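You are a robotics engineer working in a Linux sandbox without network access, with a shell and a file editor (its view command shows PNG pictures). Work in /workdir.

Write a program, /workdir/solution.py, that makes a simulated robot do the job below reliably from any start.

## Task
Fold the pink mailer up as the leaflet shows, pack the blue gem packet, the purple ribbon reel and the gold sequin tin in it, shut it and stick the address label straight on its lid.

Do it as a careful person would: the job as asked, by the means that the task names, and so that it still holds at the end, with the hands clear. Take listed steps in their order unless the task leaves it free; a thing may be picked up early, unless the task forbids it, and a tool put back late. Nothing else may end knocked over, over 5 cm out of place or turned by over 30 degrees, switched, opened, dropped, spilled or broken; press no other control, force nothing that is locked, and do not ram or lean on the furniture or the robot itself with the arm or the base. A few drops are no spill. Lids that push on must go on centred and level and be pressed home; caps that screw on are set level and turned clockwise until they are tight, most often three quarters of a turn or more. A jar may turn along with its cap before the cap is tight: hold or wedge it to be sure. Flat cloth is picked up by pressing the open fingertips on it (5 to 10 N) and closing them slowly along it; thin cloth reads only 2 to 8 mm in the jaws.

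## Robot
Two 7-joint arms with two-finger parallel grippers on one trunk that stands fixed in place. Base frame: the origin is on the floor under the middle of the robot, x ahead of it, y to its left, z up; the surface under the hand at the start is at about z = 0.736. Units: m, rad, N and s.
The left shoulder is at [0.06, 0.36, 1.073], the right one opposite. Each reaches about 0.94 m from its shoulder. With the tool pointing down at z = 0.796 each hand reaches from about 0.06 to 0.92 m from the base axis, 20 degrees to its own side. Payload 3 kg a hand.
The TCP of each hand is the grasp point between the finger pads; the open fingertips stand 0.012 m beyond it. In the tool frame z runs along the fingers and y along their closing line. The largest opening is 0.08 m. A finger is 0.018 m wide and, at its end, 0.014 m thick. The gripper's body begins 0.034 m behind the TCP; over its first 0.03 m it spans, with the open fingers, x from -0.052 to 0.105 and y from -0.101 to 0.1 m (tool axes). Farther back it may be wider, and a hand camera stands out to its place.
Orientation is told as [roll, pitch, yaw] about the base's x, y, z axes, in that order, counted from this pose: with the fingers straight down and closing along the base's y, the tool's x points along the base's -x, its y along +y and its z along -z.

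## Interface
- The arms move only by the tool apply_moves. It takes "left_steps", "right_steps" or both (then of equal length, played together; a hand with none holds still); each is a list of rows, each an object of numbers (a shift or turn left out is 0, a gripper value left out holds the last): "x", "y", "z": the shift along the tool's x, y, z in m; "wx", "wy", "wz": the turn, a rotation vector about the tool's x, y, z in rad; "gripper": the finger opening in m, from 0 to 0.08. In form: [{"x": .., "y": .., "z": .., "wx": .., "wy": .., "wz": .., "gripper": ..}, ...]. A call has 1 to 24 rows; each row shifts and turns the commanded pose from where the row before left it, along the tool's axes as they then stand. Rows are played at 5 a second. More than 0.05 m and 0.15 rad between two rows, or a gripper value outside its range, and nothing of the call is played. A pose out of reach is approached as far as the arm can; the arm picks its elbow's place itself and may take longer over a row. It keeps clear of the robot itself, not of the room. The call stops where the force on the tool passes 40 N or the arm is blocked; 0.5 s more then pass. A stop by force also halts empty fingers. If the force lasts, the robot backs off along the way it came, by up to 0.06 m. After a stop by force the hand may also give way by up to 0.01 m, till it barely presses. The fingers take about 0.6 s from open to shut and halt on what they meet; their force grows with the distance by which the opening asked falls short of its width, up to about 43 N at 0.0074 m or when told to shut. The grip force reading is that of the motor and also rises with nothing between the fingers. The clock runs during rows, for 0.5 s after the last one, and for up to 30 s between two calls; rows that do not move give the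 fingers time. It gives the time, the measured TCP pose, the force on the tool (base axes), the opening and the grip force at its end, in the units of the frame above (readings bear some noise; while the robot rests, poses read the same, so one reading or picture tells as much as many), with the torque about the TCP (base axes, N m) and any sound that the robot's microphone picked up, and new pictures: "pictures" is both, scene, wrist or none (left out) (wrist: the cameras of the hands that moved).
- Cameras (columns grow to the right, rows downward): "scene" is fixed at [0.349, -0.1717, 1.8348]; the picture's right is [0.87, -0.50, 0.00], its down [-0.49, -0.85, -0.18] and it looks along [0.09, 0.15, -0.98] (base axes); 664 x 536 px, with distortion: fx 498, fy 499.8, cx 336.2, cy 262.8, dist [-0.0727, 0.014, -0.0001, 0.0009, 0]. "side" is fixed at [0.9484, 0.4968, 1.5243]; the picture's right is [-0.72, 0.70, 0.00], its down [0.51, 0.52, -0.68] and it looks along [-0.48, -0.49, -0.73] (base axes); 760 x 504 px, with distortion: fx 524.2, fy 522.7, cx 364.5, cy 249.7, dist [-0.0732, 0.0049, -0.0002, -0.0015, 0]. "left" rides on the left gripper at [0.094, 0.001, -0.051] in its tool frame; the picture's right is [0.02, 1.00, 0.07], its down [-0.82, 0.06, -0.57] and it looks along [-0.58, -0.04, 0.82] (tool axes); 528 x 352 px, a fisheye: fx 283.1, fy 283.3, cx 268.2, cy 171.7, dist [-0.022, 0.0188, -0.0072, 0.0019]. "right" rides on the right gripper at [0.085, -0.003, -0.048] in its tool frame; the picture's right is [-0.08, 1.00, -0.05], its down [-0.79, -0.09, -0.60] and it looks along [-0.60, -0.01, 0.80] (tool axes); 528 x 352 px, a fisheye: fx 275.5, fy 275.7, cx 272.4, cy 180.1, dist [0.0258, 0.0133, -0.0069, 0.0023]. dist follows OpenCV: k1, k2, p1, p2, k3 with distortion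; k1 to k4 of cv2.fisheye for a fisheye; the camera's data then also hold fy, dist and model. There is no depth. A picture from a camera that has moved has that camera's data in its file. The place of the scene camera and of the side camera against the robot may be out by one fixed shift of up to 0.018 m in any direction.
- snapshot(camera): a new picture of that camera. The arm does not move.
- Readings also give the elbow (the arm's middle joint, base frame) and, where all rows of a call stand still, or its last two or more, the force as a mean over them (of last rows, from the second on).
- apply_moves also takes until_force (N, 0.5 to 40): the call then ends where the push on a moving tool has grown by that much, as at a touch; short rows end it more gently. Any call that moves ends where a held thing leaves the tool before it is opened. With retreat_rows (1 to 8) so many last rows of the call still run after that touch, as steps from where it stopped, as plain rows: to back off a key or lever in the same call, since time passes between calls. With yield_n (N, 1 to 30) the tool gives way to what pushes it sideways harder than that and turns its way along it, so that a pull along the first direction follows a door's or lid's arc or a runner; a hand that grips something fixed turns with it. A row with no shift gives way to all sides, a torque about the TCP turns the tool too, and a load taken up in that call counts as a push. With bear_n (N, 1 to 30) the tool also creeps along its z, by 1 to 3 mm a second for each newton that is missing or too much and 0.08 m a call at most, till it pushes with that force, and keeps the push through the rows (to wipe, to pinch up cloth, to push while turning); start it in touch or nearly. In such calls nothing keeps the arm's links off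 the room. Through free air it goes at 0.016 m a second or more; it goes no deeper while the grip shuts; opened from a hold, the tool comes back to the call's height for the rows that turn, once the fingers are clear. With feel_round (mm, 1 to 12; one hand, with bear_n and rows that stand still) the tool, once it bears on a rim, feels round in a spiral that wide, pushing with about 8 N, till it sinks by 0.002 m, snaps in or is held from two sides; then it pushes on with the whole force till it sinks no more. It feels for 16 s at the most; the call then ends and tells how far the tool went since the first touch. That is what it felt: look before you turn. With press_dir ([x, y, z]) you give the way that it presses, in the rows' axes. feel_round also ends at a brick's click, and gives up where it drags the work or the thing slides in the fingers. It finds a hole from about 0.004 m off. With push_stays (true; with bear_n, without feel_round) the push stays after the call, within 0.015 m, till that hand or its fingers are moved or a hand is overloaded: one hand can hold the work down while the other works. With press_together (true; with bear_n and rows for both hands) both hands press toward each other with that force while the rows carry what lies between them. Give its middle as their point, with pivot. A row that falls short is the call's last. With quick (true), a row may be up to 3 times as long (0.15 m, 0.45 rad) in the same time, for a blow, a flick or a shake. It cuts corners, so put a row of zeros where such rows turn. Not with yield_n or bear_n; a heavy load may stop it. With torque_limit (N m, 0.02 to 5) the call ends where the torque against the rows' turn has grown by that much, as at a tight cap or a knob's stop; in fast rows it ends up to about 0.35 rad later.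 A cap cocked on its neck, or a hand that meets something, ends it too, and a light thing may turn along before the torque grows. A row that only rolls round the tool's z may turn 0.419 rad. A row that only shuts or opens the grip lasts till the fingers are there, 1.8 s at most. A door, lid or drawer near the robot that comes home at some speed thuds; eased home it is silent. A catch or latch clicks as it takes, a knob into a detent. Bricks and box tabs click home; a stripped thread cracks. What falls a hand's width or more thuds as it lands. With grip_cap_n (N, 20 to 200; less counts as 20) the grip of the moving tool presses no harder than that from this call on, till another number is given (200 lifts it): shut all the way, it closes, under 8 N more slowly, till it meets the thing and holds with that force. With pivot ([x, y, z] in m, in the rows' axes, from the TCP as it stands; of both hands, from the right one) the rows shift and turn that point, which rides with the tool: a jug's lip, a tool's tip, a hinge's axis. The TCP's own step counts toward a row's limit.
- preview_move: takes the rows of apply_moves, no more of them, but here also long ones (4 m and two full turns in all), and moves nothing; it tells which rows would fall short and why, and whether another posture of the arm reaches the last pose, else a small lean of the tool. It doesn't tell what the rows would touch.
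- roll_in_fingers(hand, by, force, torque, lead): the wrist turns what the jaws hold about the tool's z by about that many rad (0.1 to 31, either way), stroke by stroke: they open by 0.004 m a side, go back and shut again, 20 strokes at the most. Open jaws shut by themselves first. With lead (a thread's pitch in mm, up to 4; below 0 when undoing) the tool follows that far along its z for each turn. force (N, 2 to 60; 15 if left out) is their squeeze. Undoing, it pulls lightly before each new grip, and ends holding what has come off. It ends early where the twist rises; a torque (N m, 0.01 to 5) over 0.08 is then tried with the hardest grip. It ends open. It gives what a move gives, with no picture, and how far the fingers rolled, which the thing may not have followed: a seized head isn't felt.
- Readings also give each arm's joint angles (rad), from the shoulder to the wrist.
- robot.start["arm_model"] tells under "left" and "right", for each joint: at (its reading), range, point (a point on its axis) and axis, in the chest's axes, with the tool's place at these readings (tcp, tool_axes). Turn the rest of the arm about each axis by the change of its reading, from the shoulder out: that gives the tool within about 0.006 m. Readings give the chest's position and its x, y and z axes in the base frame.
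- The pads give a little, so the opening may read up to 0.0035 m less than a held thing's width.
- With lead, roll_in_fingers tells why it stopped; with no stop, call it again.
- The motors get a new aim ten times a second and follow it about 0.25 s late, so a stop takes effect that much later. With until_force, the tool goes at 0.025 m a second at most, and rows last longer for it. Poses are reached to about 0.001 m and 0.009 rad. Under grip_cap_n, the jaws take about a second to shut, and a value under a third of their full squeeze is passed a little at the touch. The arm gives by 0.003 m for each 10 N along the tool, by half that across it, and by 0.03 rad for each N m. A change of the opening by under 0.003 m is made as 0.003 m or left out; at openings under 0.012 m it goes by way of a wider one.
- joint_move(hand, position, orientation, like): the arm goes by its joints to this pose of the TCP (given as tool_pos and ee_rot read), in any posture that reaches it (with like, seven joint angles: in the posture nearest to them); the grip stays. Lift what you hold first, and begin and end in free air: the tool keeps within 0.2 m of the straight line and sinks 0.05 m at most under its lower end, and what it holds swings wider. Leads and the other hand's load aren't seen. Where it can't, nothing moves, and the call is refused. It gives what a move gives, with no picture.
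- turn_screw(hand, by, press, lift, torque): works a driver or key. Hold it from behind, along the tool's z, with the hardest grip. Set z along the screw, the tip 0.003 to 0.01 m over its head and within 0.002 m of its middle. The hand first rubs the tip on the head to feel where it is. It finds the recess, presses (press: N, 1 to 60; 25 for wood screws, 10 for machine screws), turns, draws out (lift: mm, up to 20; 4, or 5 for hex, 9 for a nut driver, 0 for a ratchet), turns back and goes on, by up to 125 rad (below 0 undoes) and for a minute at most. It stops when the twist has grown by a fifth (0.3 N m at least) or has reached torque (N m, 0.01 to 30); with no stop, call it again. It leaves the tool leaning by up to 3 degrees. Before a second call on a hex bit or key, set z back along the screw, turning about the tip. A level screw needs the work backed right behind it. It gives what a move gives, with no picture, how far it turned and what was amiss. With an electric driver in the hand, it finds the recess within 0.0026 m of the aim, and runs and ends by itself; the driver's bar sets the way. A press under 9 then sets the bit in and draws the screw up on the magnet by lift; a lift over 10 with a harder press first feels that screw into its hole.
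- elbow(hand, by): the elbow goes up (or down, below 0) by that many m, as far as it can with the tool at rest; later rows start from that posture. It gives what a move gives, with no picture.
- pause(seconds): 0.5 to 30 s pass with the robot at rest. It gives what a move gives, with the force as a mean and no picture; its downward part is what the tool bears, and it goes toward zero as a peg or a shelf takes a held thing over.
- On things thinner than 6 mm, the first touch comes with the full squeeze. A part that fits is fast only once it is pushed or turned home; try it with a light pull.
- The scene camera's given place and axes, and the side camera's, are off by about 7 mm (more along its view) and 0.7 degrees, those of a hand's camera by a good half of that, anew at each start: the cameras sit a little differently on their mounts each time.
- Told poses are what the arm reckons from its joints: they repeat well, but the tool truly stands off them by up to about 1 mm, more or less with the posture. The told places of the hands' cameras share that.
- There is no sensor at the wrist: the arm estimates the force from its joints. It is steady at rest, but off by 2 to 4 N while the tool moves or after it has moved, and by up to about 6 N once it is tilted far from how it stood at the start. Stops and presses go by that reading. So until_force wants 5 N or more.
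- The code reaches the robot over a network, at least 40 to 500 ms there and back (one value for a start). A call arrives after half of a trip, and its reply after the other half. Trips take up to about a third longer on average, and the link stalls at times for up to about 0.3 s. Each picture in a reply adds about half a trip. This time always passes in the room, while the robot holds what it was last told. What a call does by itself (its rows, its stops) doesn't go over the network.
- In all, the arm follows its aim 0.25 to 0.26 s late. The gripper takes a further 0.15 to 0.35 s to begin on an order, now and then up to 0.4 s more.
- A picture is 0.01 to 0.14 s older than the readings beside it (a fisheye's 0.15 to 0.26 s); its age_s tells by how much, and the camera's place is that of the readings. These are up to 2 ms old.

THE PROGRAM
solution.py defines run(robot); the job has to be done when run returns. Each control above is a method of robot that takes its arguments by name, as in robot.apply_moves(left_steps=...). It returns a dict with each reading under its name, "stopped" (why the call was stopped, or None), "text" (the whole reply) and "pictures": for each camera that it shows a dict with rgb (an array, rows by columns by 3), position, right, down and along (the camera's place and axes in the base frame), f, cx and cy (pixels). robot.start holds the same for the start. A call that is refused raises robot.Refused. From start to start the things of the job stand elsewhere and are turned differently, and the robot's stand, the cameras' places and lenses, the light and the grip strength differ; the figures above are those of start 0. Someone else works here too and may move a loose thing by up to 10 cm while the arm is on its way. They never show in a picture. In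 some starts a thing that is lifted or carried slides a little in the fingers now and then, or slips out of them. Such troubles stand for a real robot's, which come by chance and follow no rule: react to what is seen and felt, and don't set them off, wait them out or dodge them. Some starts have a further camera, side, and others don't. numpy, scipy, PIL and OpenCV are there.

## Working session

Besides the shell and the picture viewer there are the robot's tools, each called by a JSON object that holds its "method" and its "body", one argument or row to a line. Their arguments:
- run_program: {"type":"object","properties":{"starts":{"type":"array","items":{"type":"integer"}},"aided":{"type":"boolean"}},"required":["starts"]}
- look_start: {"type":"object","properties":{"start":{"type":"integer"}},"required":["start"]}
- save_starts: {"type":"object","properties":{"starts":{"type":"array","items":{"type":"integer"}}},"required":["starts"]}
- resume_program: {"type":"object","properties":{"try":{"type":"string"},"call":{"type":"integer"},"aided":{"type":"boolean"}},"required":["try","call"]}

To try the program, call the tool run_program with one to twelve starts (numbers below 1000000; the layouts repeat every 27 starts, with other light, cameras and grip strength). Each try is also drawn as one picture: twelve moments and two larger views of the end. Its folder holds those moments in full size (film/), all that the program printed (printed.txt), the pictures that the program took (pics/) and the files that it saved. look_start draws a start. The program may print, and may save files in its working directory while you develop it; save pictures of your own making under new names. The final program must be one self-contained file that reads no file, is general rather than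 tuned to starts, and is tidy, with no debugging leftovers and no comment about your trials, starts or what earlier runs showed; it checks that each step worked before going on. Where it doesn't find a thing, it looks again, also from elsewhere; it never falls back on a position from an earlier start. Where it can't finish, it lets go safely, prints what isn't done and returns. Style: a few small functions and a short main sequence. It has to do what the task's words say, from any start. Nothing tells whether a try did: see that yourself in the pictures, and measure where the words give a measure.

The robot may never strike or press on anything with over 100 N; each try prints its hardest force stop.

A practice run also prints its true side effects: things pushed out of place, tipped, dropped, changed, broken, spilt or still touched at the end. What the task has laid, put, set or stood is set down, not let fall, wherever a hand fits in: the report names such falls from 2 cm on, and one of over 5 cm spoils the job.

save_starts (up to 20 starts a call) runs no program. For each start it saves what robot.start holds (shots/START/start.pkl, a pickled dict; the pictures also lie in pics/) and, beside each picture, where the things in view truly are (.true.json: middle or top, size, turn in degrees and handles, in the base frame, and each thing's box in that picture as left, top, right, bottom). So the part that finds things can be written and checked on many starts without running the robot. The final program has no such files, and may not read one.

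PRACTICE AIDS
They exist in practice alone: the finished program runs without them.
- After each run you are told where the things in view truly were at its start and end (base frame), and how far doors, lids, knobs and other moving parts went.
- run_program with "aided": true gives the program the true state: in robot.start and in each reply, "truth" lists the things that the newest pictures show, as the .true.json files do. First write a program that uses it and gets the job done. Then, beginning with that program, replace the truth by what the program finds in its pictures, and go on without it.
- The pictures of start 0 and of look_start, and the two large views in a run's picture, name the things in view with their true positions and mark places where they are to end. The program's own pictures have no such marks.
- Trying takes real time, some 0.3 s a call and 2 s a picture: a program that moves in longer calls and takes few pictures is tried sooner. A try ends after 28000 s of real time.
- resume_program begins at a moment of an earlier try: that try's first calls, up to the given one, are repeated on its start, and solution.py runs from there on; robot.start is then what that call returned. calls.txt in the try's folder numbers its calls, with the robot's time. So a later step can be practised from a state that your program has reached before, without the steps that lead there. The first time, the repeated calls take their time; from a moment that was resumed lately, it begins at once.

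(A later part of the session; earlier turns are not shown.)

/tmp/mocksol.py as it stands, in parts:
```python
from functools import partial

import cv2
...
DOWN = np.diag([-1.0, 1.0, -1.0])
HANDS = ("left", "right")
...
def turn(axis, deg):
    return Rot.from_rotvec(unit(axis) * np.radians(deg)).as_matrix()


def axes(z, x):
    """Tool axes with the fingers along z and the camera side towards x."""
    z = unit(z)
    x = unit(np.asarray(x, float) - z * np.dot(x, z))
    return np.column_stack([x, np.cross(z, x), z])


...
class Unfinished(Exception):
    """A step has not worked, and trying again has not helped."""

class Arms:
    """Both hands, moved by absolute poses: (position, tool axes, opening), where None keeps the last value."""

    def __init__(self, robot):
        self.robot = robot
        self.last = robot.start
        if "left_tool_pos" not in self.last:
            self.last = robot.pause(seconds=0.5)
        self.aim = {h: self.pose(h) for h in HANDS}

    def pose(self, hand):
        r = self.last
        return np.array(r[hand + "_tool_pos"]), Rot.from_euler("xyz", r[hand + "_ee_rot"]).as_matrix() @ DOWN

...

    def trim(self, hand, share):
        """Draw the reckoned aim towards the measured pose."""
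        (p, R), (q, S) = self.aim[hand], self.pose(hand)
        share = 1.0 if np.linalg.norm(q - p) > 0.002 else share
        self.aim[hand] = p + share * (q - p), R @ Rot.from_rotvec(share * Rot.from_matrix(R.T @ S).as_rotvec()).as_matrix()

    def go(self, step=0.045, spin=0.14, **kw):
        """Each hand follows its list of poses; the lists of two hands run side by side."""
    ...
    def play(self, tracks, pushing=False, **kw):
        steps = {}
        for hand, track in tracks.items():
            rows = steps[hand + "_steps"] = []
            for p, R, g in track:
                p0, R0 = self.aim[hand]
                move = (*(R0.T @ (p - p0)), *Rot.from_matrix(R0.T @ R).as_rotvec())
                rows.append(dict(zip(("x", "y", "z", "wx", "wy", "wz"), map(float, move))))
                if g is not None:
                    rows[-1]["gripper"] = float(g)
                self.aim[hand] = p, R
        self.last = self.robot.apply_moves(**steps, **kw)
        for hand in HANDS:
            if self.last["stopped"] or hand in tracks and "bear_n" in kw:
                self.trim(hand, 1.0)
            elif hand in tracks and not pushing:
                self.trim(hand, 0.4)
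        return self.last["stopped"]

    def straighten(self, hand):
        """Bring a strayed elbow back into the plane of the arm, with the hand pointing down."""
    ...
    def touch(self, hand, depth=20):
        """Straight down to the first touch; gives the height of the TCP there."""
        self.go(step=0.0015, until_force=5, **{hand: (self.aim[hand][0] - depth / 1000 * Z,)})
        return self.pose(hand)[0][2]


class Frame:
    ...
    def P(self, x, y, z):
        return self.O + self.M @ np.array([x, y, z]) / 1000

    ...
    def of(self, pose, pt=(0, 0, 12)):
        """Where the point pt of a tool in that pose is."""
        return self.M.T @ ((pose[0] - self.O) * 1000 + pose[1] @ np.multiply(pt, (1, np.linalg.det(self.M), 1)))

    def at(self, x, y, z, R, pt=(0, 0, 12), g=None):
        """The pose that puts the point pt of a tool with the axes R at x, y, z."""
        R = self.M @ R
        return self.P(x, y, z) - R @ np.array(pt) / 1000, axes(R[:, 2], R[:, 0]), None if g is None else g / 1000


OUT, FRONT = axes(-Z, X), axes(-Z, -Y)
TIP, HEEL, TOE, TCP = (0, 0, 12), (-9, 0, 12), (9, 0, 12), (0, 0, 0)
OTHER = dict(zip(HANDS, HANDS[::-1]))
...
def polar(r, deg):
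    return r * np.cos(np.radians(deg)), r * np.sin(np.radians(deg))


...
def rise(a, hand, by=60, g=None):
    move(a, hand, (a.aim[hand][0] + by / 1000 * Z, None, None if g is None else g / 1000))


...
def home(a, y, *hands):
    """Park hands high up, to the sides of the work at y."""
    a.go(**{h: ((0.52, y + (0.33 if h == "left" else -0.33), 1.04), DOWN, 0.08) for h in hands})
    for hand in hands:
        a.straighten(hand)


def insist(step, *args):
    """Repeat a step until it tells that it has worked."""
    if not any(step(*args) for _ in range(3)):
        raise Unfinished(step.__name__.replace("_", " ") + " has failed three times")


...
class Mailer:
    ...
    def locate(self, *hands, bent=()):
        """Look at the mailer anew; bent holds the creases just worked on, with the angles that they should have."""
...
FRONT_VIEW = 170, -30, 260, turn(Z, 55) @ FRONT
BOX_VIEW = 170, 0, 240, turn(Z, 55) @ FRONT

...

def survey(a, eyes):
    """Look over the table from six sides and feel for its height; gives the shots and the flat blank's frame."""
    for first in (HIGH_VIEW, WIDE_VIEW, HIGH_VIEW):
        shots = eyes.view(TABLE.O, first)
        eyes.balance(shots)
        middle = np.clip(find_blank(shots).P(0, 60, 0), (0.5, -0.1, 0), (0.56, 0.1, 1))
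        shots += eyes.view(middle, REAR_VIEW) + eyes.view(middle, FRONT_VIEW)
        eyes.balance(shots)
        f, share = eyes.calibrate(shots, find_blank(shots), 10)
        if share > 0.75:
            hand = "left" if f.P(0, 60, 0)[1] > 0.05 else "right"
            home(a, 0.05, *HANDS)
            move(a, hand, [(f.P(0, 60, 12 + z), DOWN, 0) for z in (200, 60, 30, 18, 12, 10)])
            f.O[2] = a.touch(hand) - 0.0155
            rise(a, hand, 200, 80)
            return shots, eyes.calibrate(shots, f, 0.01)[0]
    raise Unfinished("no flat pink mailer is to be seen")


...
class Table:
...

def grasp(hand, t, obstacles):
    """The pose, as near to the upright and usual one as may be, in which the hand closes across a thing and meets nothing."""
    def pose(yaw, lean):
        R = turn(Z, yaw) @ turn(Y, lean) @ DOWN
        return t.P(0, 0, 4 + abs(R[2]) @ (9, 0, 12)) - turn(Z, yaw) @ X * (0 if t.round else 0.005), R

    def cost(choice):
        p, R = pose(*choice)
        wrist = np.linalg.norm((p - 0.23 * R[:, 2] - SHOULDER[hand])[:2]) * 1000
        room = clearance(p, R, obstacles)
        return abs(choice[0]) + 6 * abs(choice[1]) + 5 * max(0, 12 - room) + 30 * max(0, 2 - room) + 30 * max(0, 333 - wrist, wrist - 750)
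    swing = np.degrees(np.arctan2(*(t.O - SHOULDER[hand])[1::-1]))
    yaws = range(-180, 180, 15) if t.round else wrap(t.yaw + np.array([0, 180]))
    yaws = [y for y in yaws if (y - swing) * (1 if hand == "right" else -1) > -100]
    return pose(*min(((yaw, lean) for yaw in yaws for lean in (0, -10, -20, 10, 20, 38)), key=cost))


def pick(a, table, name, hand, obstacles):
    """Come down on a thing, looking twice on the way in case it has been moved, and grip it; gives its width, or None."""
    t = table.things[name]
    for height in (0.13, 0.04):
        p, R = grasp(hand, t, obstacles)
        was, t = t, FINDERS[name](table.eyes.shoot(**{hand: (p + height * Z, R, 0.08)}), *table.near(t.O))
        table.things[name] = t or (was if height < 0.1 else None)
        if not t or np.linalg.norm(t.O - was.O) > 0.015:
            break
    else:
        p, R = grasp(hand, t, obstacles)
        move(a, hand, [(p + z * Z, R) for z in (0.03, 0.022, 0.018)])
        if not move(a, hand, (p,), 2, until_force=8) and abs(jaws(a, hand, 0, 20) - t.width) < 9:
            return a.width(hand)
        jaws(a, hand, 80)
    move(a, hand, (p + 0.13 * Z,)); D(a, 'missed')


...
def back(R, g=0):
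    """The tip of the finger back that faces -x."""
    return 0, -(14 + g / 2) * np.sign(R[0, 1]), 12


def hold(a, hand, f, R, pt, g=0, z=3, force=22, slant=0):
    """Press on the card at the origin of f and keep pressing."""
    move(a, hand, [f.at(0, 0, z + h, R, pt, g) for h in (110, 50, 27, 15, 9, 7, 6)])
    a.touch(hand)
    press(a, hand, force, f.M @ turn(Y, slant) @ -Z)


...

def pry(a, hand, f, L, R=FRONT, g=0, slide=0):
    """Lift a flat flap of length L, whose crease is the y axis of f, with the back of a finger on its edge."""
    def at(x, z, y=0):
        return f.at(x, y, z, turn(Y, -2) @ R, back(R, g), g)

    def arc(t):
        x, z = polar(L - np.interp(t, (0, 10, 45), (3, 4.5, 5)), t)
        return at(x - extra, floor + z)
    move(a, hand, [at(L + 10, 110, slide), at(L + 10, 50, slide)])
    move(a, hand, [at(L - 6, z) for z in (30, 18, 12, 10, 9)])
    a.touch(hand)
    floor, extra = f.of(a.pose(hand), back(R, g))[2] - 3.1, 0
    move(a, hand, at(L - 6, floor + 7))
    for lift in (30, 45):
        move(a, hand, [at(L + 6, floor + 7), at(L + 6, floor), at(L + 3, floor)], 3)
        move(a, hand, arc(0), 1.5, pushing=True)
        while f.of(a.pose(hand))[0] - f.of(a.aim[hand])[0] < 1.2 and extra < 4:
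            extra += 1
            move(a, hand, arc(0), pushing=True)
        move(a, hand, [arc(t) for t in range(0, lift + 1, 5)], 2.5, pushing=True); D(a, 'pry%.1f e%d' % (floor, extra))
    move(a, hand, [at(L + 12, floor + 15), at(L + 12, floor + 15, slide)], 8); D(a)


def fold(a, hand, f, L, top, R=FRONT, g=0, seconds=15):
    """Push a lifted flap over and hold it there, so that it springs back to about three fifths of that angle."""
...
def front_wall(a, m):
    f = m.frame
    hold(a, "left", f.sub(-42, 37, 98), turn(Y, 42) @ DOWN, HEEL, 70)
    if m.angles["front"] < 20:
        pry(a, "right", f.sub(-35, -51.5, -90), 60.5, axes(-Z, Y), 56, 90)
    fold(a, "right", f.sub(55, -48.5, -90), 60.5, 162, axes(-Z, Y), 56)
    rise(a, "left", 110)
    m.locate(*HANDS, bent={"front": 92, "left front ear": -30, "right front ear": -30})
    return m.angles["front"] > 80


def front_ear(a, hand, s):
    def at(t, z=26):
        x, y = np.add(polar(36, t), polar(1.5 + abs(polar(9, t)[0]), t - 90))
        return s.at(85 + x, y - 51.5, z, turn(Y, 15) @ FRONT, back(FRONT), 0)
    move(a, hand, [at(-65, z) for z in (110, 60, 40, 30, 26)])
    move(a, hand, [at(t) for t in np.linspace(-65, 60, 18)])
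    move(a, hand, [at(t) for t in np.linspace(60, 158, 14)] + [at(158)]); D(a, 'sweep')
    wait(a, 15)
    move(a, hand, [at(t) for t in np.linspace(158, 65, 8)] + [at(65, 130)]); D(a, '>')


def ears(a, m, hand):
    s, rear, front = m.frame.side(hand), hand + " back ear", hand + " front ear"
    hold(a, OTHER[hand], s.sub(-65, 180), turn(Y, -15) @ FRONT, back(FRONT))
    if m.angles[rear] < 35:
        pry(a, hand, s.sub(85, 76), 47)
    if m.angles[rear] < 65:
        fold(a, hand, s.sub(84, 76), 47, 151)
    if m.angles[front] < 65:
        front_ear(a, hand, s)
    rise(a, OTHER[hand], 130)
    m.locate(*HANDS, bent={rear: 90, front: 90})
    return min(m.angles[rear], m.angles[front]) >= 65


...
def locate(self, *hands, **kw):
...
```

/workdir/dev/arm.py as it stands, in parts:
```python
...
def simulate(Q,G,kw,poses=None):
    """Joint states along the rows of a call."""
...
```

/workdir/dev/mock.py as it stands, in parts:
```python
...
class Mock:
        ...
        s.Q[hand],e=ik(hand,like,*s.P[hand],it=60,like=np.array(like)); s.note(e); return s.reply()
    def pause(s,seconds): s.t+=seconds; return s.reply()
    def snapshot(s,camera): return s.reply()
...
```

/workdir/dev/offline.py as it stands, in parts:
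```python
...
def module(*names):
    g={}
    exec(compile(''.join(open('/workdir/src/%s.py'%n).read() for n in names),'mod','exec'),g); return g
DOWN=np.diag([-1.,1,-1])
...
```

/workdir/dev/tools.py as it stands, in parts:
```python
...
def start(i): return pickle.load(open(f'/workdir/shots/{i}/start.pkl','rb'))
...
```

View /workdir/v/a.png

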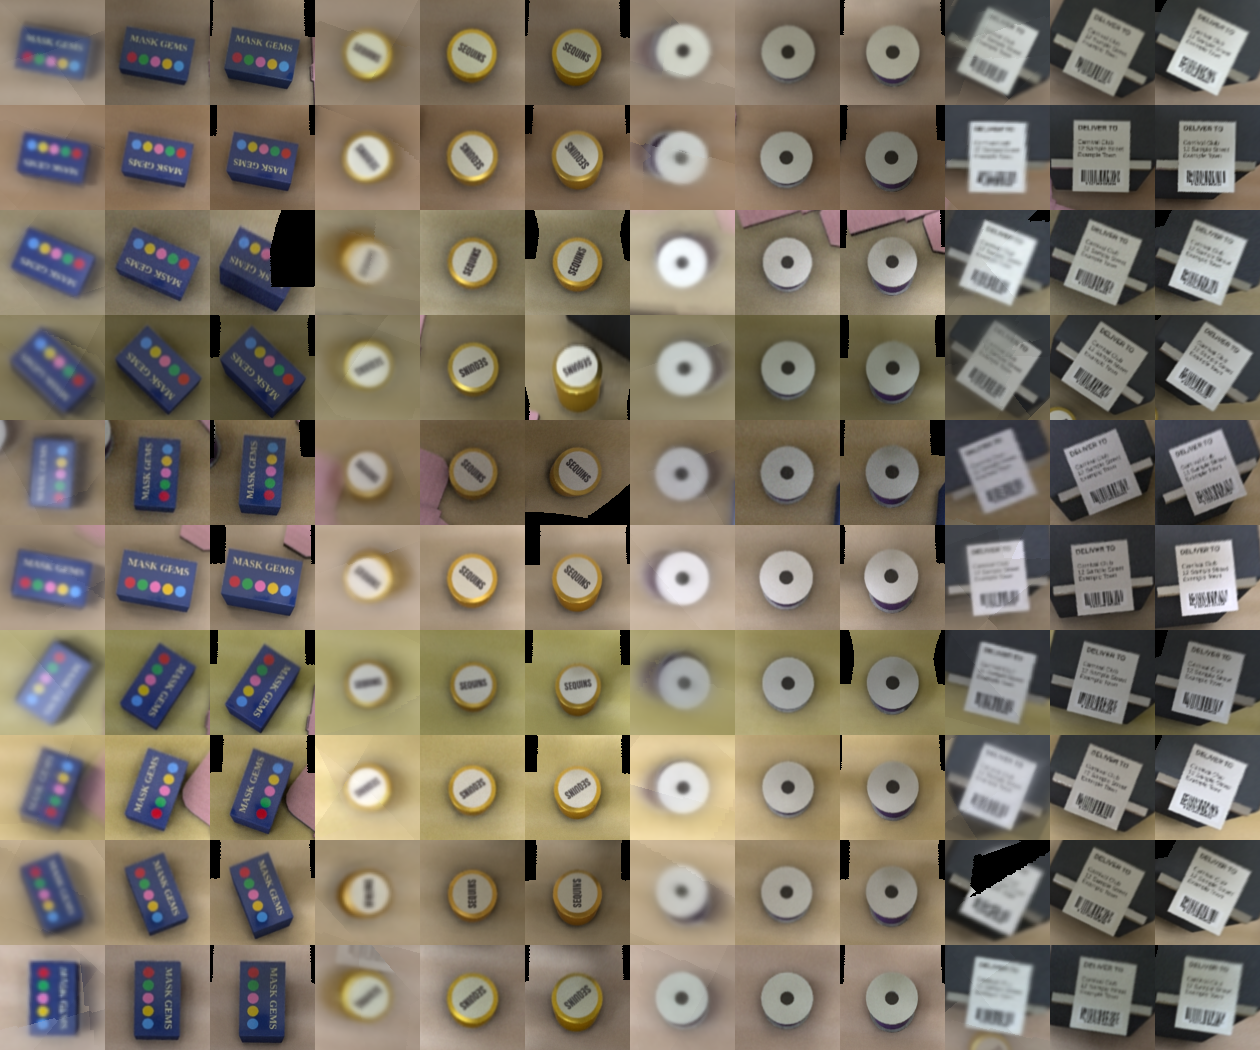

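```bash
cd /workdir && cat > dev/sub.py <<'E'
def sub(name, *pairs):
    p='/workdir/src/%s.py'%name; s=open(p).read()
    for a,b in zip(pairs[::2],pairs[1::2]):
        assert s.count(a)==1,(name,s.count(a),a[:60]); s=s.replace(a,b)
    open(p,'w').write(s)
def between(name,a,b,new):
    p='/workdir/src/%s.py'%name; s=open(p).read(); i=s.index(a); j=s.index(b,i) if b else len(s)
    open(p,'w').write(s[:i]+new+s[j:])
E
cd dev; python3 - <<'E'
from sub import *
sub('base','''class Arms:
''','''class Bumped(Unfinished):
    """A hand has met something where it should have moved freely."""


def row(start, end):
    """The row of a move from one pose to another."""
    shift = start[1].T @ (end[0] - start[0])
    return dict(zip(("x", "y", "z", "wx", "wy", "wz"), map(float, (*shift, *Rot.from_matrix(start[1].T @ end[1]).as_rotvec()))))


class Arms:
''','''                p0, R0 = self.aim[hand]
                move = (*(R0.T @ (p - p0)), *Rot.from_matrix(R0.T @ R).as_rotvec())
                rows.append(dict(zip(("x", "y", "z", "wx", "wy", "wz"), map(float, move))))
''','''                rows.append(row(self.aim[hand], (p, R)))
''','''    def trim(self''','''    def reaches(self, hand, *poses):
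        rows = list(map(row, (self.aim[hand], *poses), poses))
        return "fall short" not in self.robot.preview_move(**{hand + "_steps": rows})["text"]

    def trim(self''','''                self.trim(hand, 0.4)
''','''                self.trim(hand, 0.4)
        if not (pushing or kw) and "force" in (self.last["stopped"] or ""):
            raise Bumped(self.last["stopped"])
''')
between('base','def insist',None,'''def insist(step, *args):
    """Repeat a step until it tells that it has worked."""
    if not any(step(*args) for _ in range(3)):
        raise Unfinished(f"the step '{step.__name__}' has failed three times")
''')
sub('base','from functools import partial\n','from contextlib import suppress\nfrom functools import partial\n')
sub('eyes','BOX_VIEW = 170, 0, 240, turn(Z, 55) @ FRONT','BOX_VIEW = 170, 0, 240, OUT')
between('eyes','            hand = "left" if f.P','            return shots','''            f.O[2] = np.mean([feel_height(a, hand, f.P(0, 60, 0)) for hand in HANDS]) - 0.003
''')
sub('eyes','def survey(','''def feel_height(a, hand, p):
    home(a, 0.05, *HANDS)
    p = p + (0.06 if hand == "left" else -0.06) * Y
    move(a, hand, [(p + (12 + z) / 1000 * Z, DOWN, 0) for z in (200, 60, 30, 18, 12, 10)])
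    z = a.touch(hand) - 0.012
    rise(a, hand, 200, 80)
    return z


def survey(''')
sub('fold','''    def at(t, z=26):
        x, y = np.add(polar(36, t), polar(1.5 + abs(polar(9, t)[0]), t - 90))
        return s.at(85 + x, y - 51.5, z,''','''    def at(t, z=26, out=0):
        x, y = np.add(polar(36, t), polar(1.5 + abs(polar(9, t)[0]), t - 90))
        return s.at(85 + x, y - 51.5 - out, z,''','[at(-65, z) for z','[at(-65, z, 22) for z')
between('fold','    hold(a, OTHER[hand], s.sub(-65, 180)','    m.locate(*HANDS, bent={rear','''    with suppress(Bumped):
        hold(a, OTHER[hand], s.sub(-65, 180), turn(Y, -15) @ FRONT, back(FRONT))
        if m.angles[rear] < 35:
            pry(a, hand, s.sub(85, 76), 47)
        if m.angles[rear] < 65:
            fold(a, hand, s.sub(84, 76), 47, 151)
        if m.angles[front] < 65:
            front_ear(a, hand, s)
    lift_hands(a, s)
''')
between('fold','    hold(a, "left", f.sub(-42, 37','    m.locate(*HANDS, bent={"front"','''    with suppress(Bumped):
        hold(a, "left", f.sub(-42, 37, 98), turn(Y, 42) @ DOWN, HEEL, 70)
        if m.angles["front"] < 20:
            pry(a, "right", f.sub(-35, -51.5, -90), 60.5, axes(-Z, Y), 56, 90)
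        fold(a, "right", f.sub(55, -48.5, -90), 60.5, 162, axes(-Z, Y), 56)
    lift_hands(a, f)
''')
sub('fold','def pry(','''def lift_hands(a, f):
    a.go(**{h: (a.aim[h][0] + max(0, 130 - f.of(a.aim[h])[2]) / 1000 * Z,) for h in HANDS})


def pry(''')
sub('things','def grasp(hand, t','def grasp(a, hand, t','''    return pose(*min(((yaw, lean) for yaw in yaws for lean in (0, -10, -20, 10, 20, 38)), key=cost))
''','''    for choice in sorted(((yaw, lean) for yaw in yaws for lean in (0, -10, -20, 10, 20, 38)), key=cost)[:30]:
        p, R = pose(*choice)
        if a.reaches(hand, (p + 0.13 * Z, R), (p + 0.05 * Z, R), (p, R)):
            return p, R
    raise Unfinished("a thing lies out of reach")
''','''        p, R = grasp(hand, t, obstacles)
        was''','''        p, R = grasp(a, hand, t, obstacles)
        was''','p, R = grasp(hand,','p, R = grasp(a, hand,')
s=open('mock.py').read()
s=s.replace("    def pause(","""    def preview_move(s,**kw):
        (k,rows),=kw.items(); h=k[:-6]; p,R=s.P[h]; out=[]
        for r in rows:
            d=R@[r[c] for c in 'xyz']; w=np.array([r['w'+c] for c in 'xyz']); n=int(max(np.linalg.norm(d)/.04,np.linalg.norm(w)/.14))+1
            for _ in range(n): out.append(dict(zip(('x','y','z','wx','wy','wz'),(*(R.T@d/n),*(w/n))))); R=R@Rot.from_rotvec(w/n).as_matrix()
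        return dict(text='fall short' if max(x[2] for x in simulate(s.Q,s.G,{k:out},dict(s.P)))>.002 else '')
    def pause(""")
open('mock.py','w').write(s)
E
cd ..; grep -o '"stopped": "[^"]*"' runs/076*/log.txt | sort | uniq -c | sort -rn | cut -c1-150 | sed 's/row [0-9]*//' | sort -u -k2 | head; ./mk stub; echo 0 6 2 25 11 4 | OMP_NUM_THREADS=1 BRIEF=1 xargs -P2 -n1 python3 dev/mock.py 2>&1 | tail -6 | cut -c1-250
```

```text
      2 "stopped": "stopped in  (left hand): the force on the tool changed by as much as was asked; the commanded pose now lies on the row's lin
      4 "stopped": "stopped in  (left hand): the force on the tool changed by as much as was asked; the commanded pose now lies on the row's line
      1 "stopped": "stopped in  (left hand): the force on the tool passed its limit at 40 N (the readings are from after the stop); the commanded
      1 "stopped": "stopped in  (left hand): the force on the tool passed its limit at 43 N (the readings are from after the stop) (hand on the 
      3 "stopped": "stopped in  (right hand): the force on the tool changed by as much as was asked; the commanded pose now lies on the row's lin
      1 "stopped": "stopped in  (right hand): the held thing left the tool; the commanded pose is now the measured one"
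goal[0.56  0.045] >[0.64 0.38] drag-47+69 ['6'] [] B: 0.00l2 SHORT617@188; roll r: 0.00l5 SHORT347@237;
goal[0.49  0.045] >[0.43 0.38] drag13-35 ['0'] [('label', -0.52)] B: 0.00l2 SHORT599@185;
goal[0.56 0.03] >[0.77 0.28] >[0.7  0.35] drag43-65 ['25'] [('survey', -0.56), ('room', -0.6), ('seq', -0.59), ('label', -0.56)] B: 0.00l2 SHORT612@211; roll r: 0.00l5 SHORT340@260;
goal[0.5   0.045] >[0.56 0.38] >[0.48 0.38] drag49+21 drag-67+88 ['2'] [('survey', -0.57), ('room', -0.71), ('rib', -0.66), ('label', -0.57)] B: gap3(4, 5) 0.00l2 SHORT610@234; side r: 0.00l2; roll r: 0.00l2;
goal[0.42 0.06] >[0.63 0.31] >[0.43 0.39] drag-21+43 ['11'] [('room', -0.51)] room: 0.06l4; ears l: 0.03l4; B: 0.00l2 SHORT590@208; wing l: SHORT3@423; wing r: 0.06l4; shut: SHORT11@468;
goal[0.48 0.06] >[0.54 0.39] drag-22+0 ['4'] [] B: 0.00l7 SHORT62@183;
```

```bash
cd /workdir && cat mk && wc -l src/*.py && cat src/base.py src/eyes.py
```

```text
#!/bin/bash
# mk [extra]: debug build -> solution.py ; mk stub -> /tmp/mocksol.py ; mk replay RUN CALL ; mk final
cd /workdir/src; MAIN="base.py see.py eyes.py find.py things.py fold.py main.py"
case "$1" in
stub) cat $MAIN dbg.py stub.py > /tmp/mocksol.py; exit;;
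replay) (cat $MAIN dbg.py; echo "REPLAY = '$(ls -d /workdir/runs/$2*)', $3") > ../solution.py;;
final) cat $MAIN | sed -E '/^ *[DS]\(a[,)]/d; s/; D\(a[,)].*$//' > ../solution.py;;
*) cat $MAIN dbg.py $(for f in "$@"; do echo $f.py; done) > ../solution.py;;
esac
python3 -m py_compile ../solution.py
  222 src/base.py
  112 src/dbg.py
   31 src/e1.py
   14 src/e2.py
   80 src/eyes.py
   89 src/find.py
  299 src/fold.py
   88 src/main.py
    5 src/pv.py
    2 src/r.py
  231 src/see.py
   30 src/stub.py
   35 src/t1.py
    5 src/t2.py
   31 src/t3.py
  248 src/things.py
   63 src/true.py
 1585 total
from contextlib import suppress
from functools import partial

import cv2
import numpy as np
from scipy.ndimage import gaussian_filter, gaussian_filter1d, grey_closing, minimum_filter
from scipy.optimize import least_squares
from scipy.spatial.transform import Rotation as Rot

DOWN = np.diag([-1.0, 1.0, -1.0])
HANDS = ("left", "right")
X, Y, Z = np.eye(3)
SHOULDER = {"left": np.array([0.06, 0.36, 1.073]), "right": np.array([0.06, -0.36, 1.073])}


def unit(v):
    v = np.asarray(v, float)
    return v / np.linalg.norm(v)


def turn(axis, deg):
    return Rot.from_rotvec(unit(axis) * np.radians(deg)).as_matrix()


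def axes(z, x):
    """Tool axes with the fingers along z and the camera side towards x."""
    z = unit(z)
    x = unit(np.asarray(x, float) - z * np.dot(x, z))
    return np.column_stack([x, np.cross(z, x), z])


def project(cam, pts):
    """Where points show in the picture of a hand's fisheye camera."""
    d = np.asarray(pts, float) - cam["position"]
    x, y = d @ cam["right"], d @ cam["down"]
    r = np.hypot(x, y) + 1e-12
    t = np.minimum(np.arctan2(r, d @ cam["along"]), 1.4)
    s = t * np.polyval([*cam["dist"][::-1], 1], t * t) / r
    return np.stack([cam["f"] * x * s + cam["cx"], cam["fy"] * y * s + cam["cy"]], -1)


class Unfinished(Exception):
    """A step has not worked, and trying again has not helped."""


class Bumped(Unfinished):
    """A hand has met something where it should have moved freely."""


def row(start, end):
    """The row of a move from one pose to another."""
    shift = start[1].T @ (end[0] - start[0])
    return dict(zip(("x", "y", "z", "wx", "wy", "wz"), map(float, (*shift, *Rot.from_matrix(start[1].T @ end[1]).as_rotvec()))))


class Arms:
    """Both hands, moved by absolute poses: (position, tool axes, opening), where None keeps the last value."""

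    def __init__(self, robot):
        self.robot = robot
        self.last = robot.start
        if "left_tool_pos" not in self.last:
            self.last = robot.pause(seconds=0.5)
        self.aim = {h: self.pose(h) for h in HANDS}

    def pose(self, hand):
        r = self.last
        return np.array(r[hand + "_tool_pos"]), Rot.from_euler("xyz", r[hand + "_ee_rot"]).as_matrix() @ DOWN

    def force(self, hand):
        return np.array(self.last[hand + "_ft_force"])

    def width(self, hand):
        return self.last[hand + "_gripper_width"] * 1000

    def look(self, hand):
        return self.robot.snapshot(camera=hand)["pictures"][hand]

    def reaches(self, hand, *poses):
        rows = list(map(row, (self.aim[hand], *poses), poses))
        return "fall short" not in self.robot.preview_move(**{hand + "_steps": rows})["text"]

    def trim(self, hand, share):
        """Draw the reckoned aim towards the measured pose."""
        (p, R), (q, S) = self.aim[hand], self.pose(hand)
        share = 1.0 if np.linalg.norm(q - p) > 0.002 else share
        self.aim[hand] = p + share * (q - p), R @ Rot.from_rotvec(share * Rot.from_matrix(R.T @ S).as_rotvec()).as_matrix()

    def go(self, step=0.045, spin=0.14, **kw):
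        """Each hand follows its list of poses; the lists of two hands run side by side."""
        ways = {h: kw.pop(h) for h in HANDS if h in kw}
        ways = {h: [w] if isinstance(w, tuple) else list(w) for h, w in ways.items()}
        at = dict(self.aim)
        track = {h: [] for h in ways}
        for i in range(max(map(len, ways.values()))):
            to, n = {}, 1
            for h, w in ways.items():
                p, R, g = (tuple(w[i]) + (None, None))[:3] if i < len(w) else (None, None, None)
                p = at[h][0] if p is None else np.asarray(p, float)
                R = at[h][1] if R is None else R
                rv = Rot.from_matrix(at[h][1].T @ R).as_rotvec()
                to[h] = p, R, g, rv
                n = max(n, int(np.ceil(max(np.linalg.norm(p - at[h][0]) / step, np.linalg.norm(rv) / spin) - 1e-6)))
            for h, (p, R, g, rv) in to.items():
                for t in np.arange(1, n + 1) / n:
                    track[h].append((at[h][0] + t * (p - at[h][0]), at[h][1] @ Rot.from_rotvec(t * rv).as_matrix(), g))
                at[h] = p, R
        for i in range(0, len(next(iter(track.values()))), 24):
            part = {h: t[i:i + 24] for h, t in track.items()}
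            if self.play(part, **kw):
                return self.last["stopped"]
            if "bear_n" not in kw and any(np.linalg.norm(self.aim[h][0] - t[-1][0]) > 0.004 for h, t in part.items()):
                return "out of reach"

    def play(self, tracks, pushing=False, **kw):
        steps = {}
        for hand, track in tracks.items():
            rows = steps[hand + "_steps"] = []
            for p, R, g in track:
                rows.append(row(self.aim[hand], (p, R)))
                if g is not None:
                    rows[-1]["gripper"] = float(g)
                self.aim[hand] = p, R
        self.last = self.robot.apply_moves(**steps, **kw)
        for hand in HANDS:
            if self.last["stopped"] or hand in tracks and "bear_n" in kw:
                self.trim(hand, 1.0)
            elif hand in tracks and not pushing:
                self.trim(hand, 0.4)
        if not (pushing or kw) and "force" in (self.last["stopped"] or ""):
            raise Bumped(self.last["stopped"])
        return self.last["stopped"]

    def straighten(self, hand):
        """Bring a strayed elbow back into the plane of the arm, with the hand pointing down."""
        q = self.last[hand + "_joint angles"]
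        if max(abs(q[2]), abs(q[4])) > 0.2:
            p = self.last[hand + "_tool_pos"]
            swing = np.arctan2(0.36 + (p[1] if hand == "right" else -p[1]), p[0] - 0.06)
            self.last = self.robot.joint_move(hand=hand, position=p, orientation=self.last[hand + "_ee_rot"],
                                              like=[float(swing), q[1], 0, q[3], 0, q[5], q[6] + q[4]])
            self.trim(hand, 1.0)

    def touch(self, hand, depth=20):
        """Straight down to the first touch; gives the height of the TCP there."""
        self.go(step=0.0015, until_force=5, **{hand: (self.aim[hand][0] - depth / 1000 * Z,)})
        return self.pose(hand)[0][2]


class Frame:
    """A frame on the table, in mm; it may be mirrored."""

    def __init__(self, origin, M):
        self.O, self.M = np.array(origin, float), M
        self.yaw = np.degrees(np.arctan2(M[1, 0], M[0, 0]))

    def P(self, x, y, z):
        return self.O + self.M @ np.array([x, y, z]) / 1000

    def local(self, pts):
        return (pts - self.O) @ self.M * 1000

    def sub(self, x, y, yaw=0):
        return Frame(self.P(x, y, 0), self.M @ turn(Z, yaw))

    def side(self, hand):
        """The frame whose x points to that hand's side."""
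        return Frame(self.O, self.M @ np.diag([1 if hand == "right" else -1, 1, 1]))

    def of(self, pose, pt=(0, 0, 12)):
        """Where the point pt of a tool in that pose is."""
        return self.M.T @ ((pose[0] - self.O) * 1000 + pose[1] @ np.multiply(pt, (1, np.linalg.det(self.M), 1)))

    def at(self, x, y, z, R, pt=(0, 0, 12), g=None):
        """The pose that puts the point pt of a tool with the axes R at x, y, z."""
        R = self.M @ R
        return self.P(x, y, z) - R @ np.array(pt) / 1000, axes(R[:, 2], R[:, 0]), None if g is None else g / 1000


OUT, FRONT = axes(-Z, X), axes(-Z, -Y)
TIP, HEEL, TOE, TCP = (0, 0, 12), (-9, 0, 12), (9, 0, 12), (0, 0, 0)
OTHER = dict(zip(HANDS, HANDS[::-1]))


def wrap(deg):
    return (deg + 180) % 360 - 180


def polar(r, deg):
    return r * np.cos(np.radians(deg)), r * np.sin(np.radians(deg))


def move(a, hand, way, step=45, **kw):
    return a.go(step=step / 1000, **{hand: way}, **kw)


def rise(a, hand, by=60, g=None):
    move(a, hand, (a.aim[hand][0] + by / 1000 * Z, None, None if g is None else g / 1000))


def jaws(a, hand, g, force=200):
    for _ in range(3):
        if not move(a, hand, [(None, None, g / 1000)] * 8, pushing=True, grip_cap_n=force):
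            break
    return a.width(hand)


def wait(a, seconds):
    a.last = a.robot.pause(seconds=seconds)


def home(a, y, *hands):
    """Park hands high up, to the sides of the work at y."""
    a.go(**{h: ((0.52, y + (0.33 if h == "left" else -0.33), 1.04), DOWN, 0.08) for h in hands})
    for hand in hands:
        a.straighten(hand)


def insist(step, *args):
    """Repeat a step until it tells that it has worked."""
    if not any(step(*args) for _ in range(3)):
        raise Unfinished(f"the step '{step.__name__}' has failed three times")


class Eyes:
    """The hands' cameras, with the colour balance and the mounting errors that the flat blank reveals."""

    def __init__(self, a):
        self.a = a
        self.gain = dict.fromkeys(HANDS, np.ones(3))
        self.mount = dict.fromkeys(HANDS, np.zeros(6))

    def shoot(self, high=False, **ways):
        """Move the hands and take a picture with each."""
        a = self.a
        a.go(**ways)
        for hand in ways if high else ():
            a.straighten(hand)
        wait(a, 0.5)
        return [Shot(self, h, a.look(h), a.pose(h), a.width(h)) for h in ways]

    def view(self, centre, pose, hands=HANDS):
        return self.shoot(True, **{h: Frame(centre, turn(Z, -90)).side(h).at(*pose, g=80) for h in hands})

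    def balance(self, shots):
        """Scale each camera's colours so that the pinkest part of what it saw has the card's colour."""
        for hand in HANDS:
            colours = np.vstack([cv2.blur(s.chroma, (7, 7))[(s.free > 0) & (s.rgb[..., 1] > 40)] for s in shots if s.hand == hand])
            pink = colours.sum(1)
            red, blue = np.exp(PINK - np.median(colours[pink > np.percentile(pink, 96) - 0.08], 0))
            self.gain[hand] = self.gain[hand] * (red, 1, blue)
        for s in shots:
            s.balance()

    def calibrate(self, shots, f, height_play):
        """Fit the flat blank and both mounts together; gives its frame and the share of its outline that fits."""
        def errors(v):
            T, mount = placed(Frame(f.P(*v[:3]), f.M @ turn(Z, v[3])), {}), dict(zip(HANDS, v[4:].reshape(2, 6)))
            return np.concatenate([edge_errors(s.camera(mount[s.hand]), T, e) for s, (e, _) in zip(shots, edges)])
        for reach in (14, 6, 3):
            edges = [card_edges(s, placed(f, {}), reach) for s in shots]
            v = solve(errors, np.r_[20, 20, height_play, 5, [3, 3, 5, 0.4, 0.4, 0.4] * 2])
            share = (abs(errors(v)) < 1.5).sum() / max(40, sum(n for _, n in edges))
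            f, self.mount = Frame(f.P(*v[:3]), f.M @ turn(Z, v[3])), dict(zip(HANDS, v[4:].reshape(2, 6)))
        return f, share


TABLE = Frame((0.55, 0, 0.736), np.eye(3))
HIGH_VIEW = 220, -20, 350, turn(X, -25) @ FRONT
WIDE_VIEW = 370, 40, 330, turn(X, -25) @ FRONT
REAR_VIEW = 190, 40, 290, turn(Z, 120) @ FRONT
FRONT_VIEW = 170, -30, 260, turn(Z, 55) @ FRONT
BOX_VIEW = 170, 0, 240, OUT


def find_blank(shots):
    maps, shown, pts = from_above(shots, lambda s: np.clip(2 * s.pink - 1, -1, 1), TABLE, (450, 600), 4)
    return best_match(blend(maps, shown), pts, 4, [(box(-235, 235, -130, 285), -1)] + [(p[3], 1) for p in PANELS.values()], range(0, 360, 4))[1]


def feel_height(a, hand, p):
    home(a, 0.05, *HANDS)
    p = p + (0.06 if hand == "left" else -0.06) * Y
    move(a, hand, [(p + (12 + z) / 1000 * Z, DOWN, 0) for z in (200, 60, 30, 18, 12, 10)])
    z = a.touch(hand) - 0.012
    rise(a, hand, 200, 80)
    return z


def survey(a, eyes):
    """Look over the table from six sides and feel for its height; gives the shots and the flat blank's frame."""
    for first in (HIGH_VIEW, WIDE_VIEW, HIGH_VIEW):
        shots = eyes.view(TABLE.O, first)
        eyes.balance(shots)
        middle = np.clip(find_blank(shots).P(0, 60, 0), (0.5, -0.1, 0), (0.56, 0.1, 1))
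        shots += eyes.view(middle, REAR_VIEW) + eyes.view(middle, FRONT_VIEW)
        eyes.balance(shots)
        f, share = eyes.calibrate(shots, find_blank(shots), 10)
        if share > 0.75:
            f.O[2] = np.mean([feel_height(a, hand, f.P(0, 60, 0)) for hand in HANDS]) - 0.003
            return shots, eyes.calibrate(shots, f, 0.01)[0]
    raise Unfinished("no flat pink mailer is to be seen")
```

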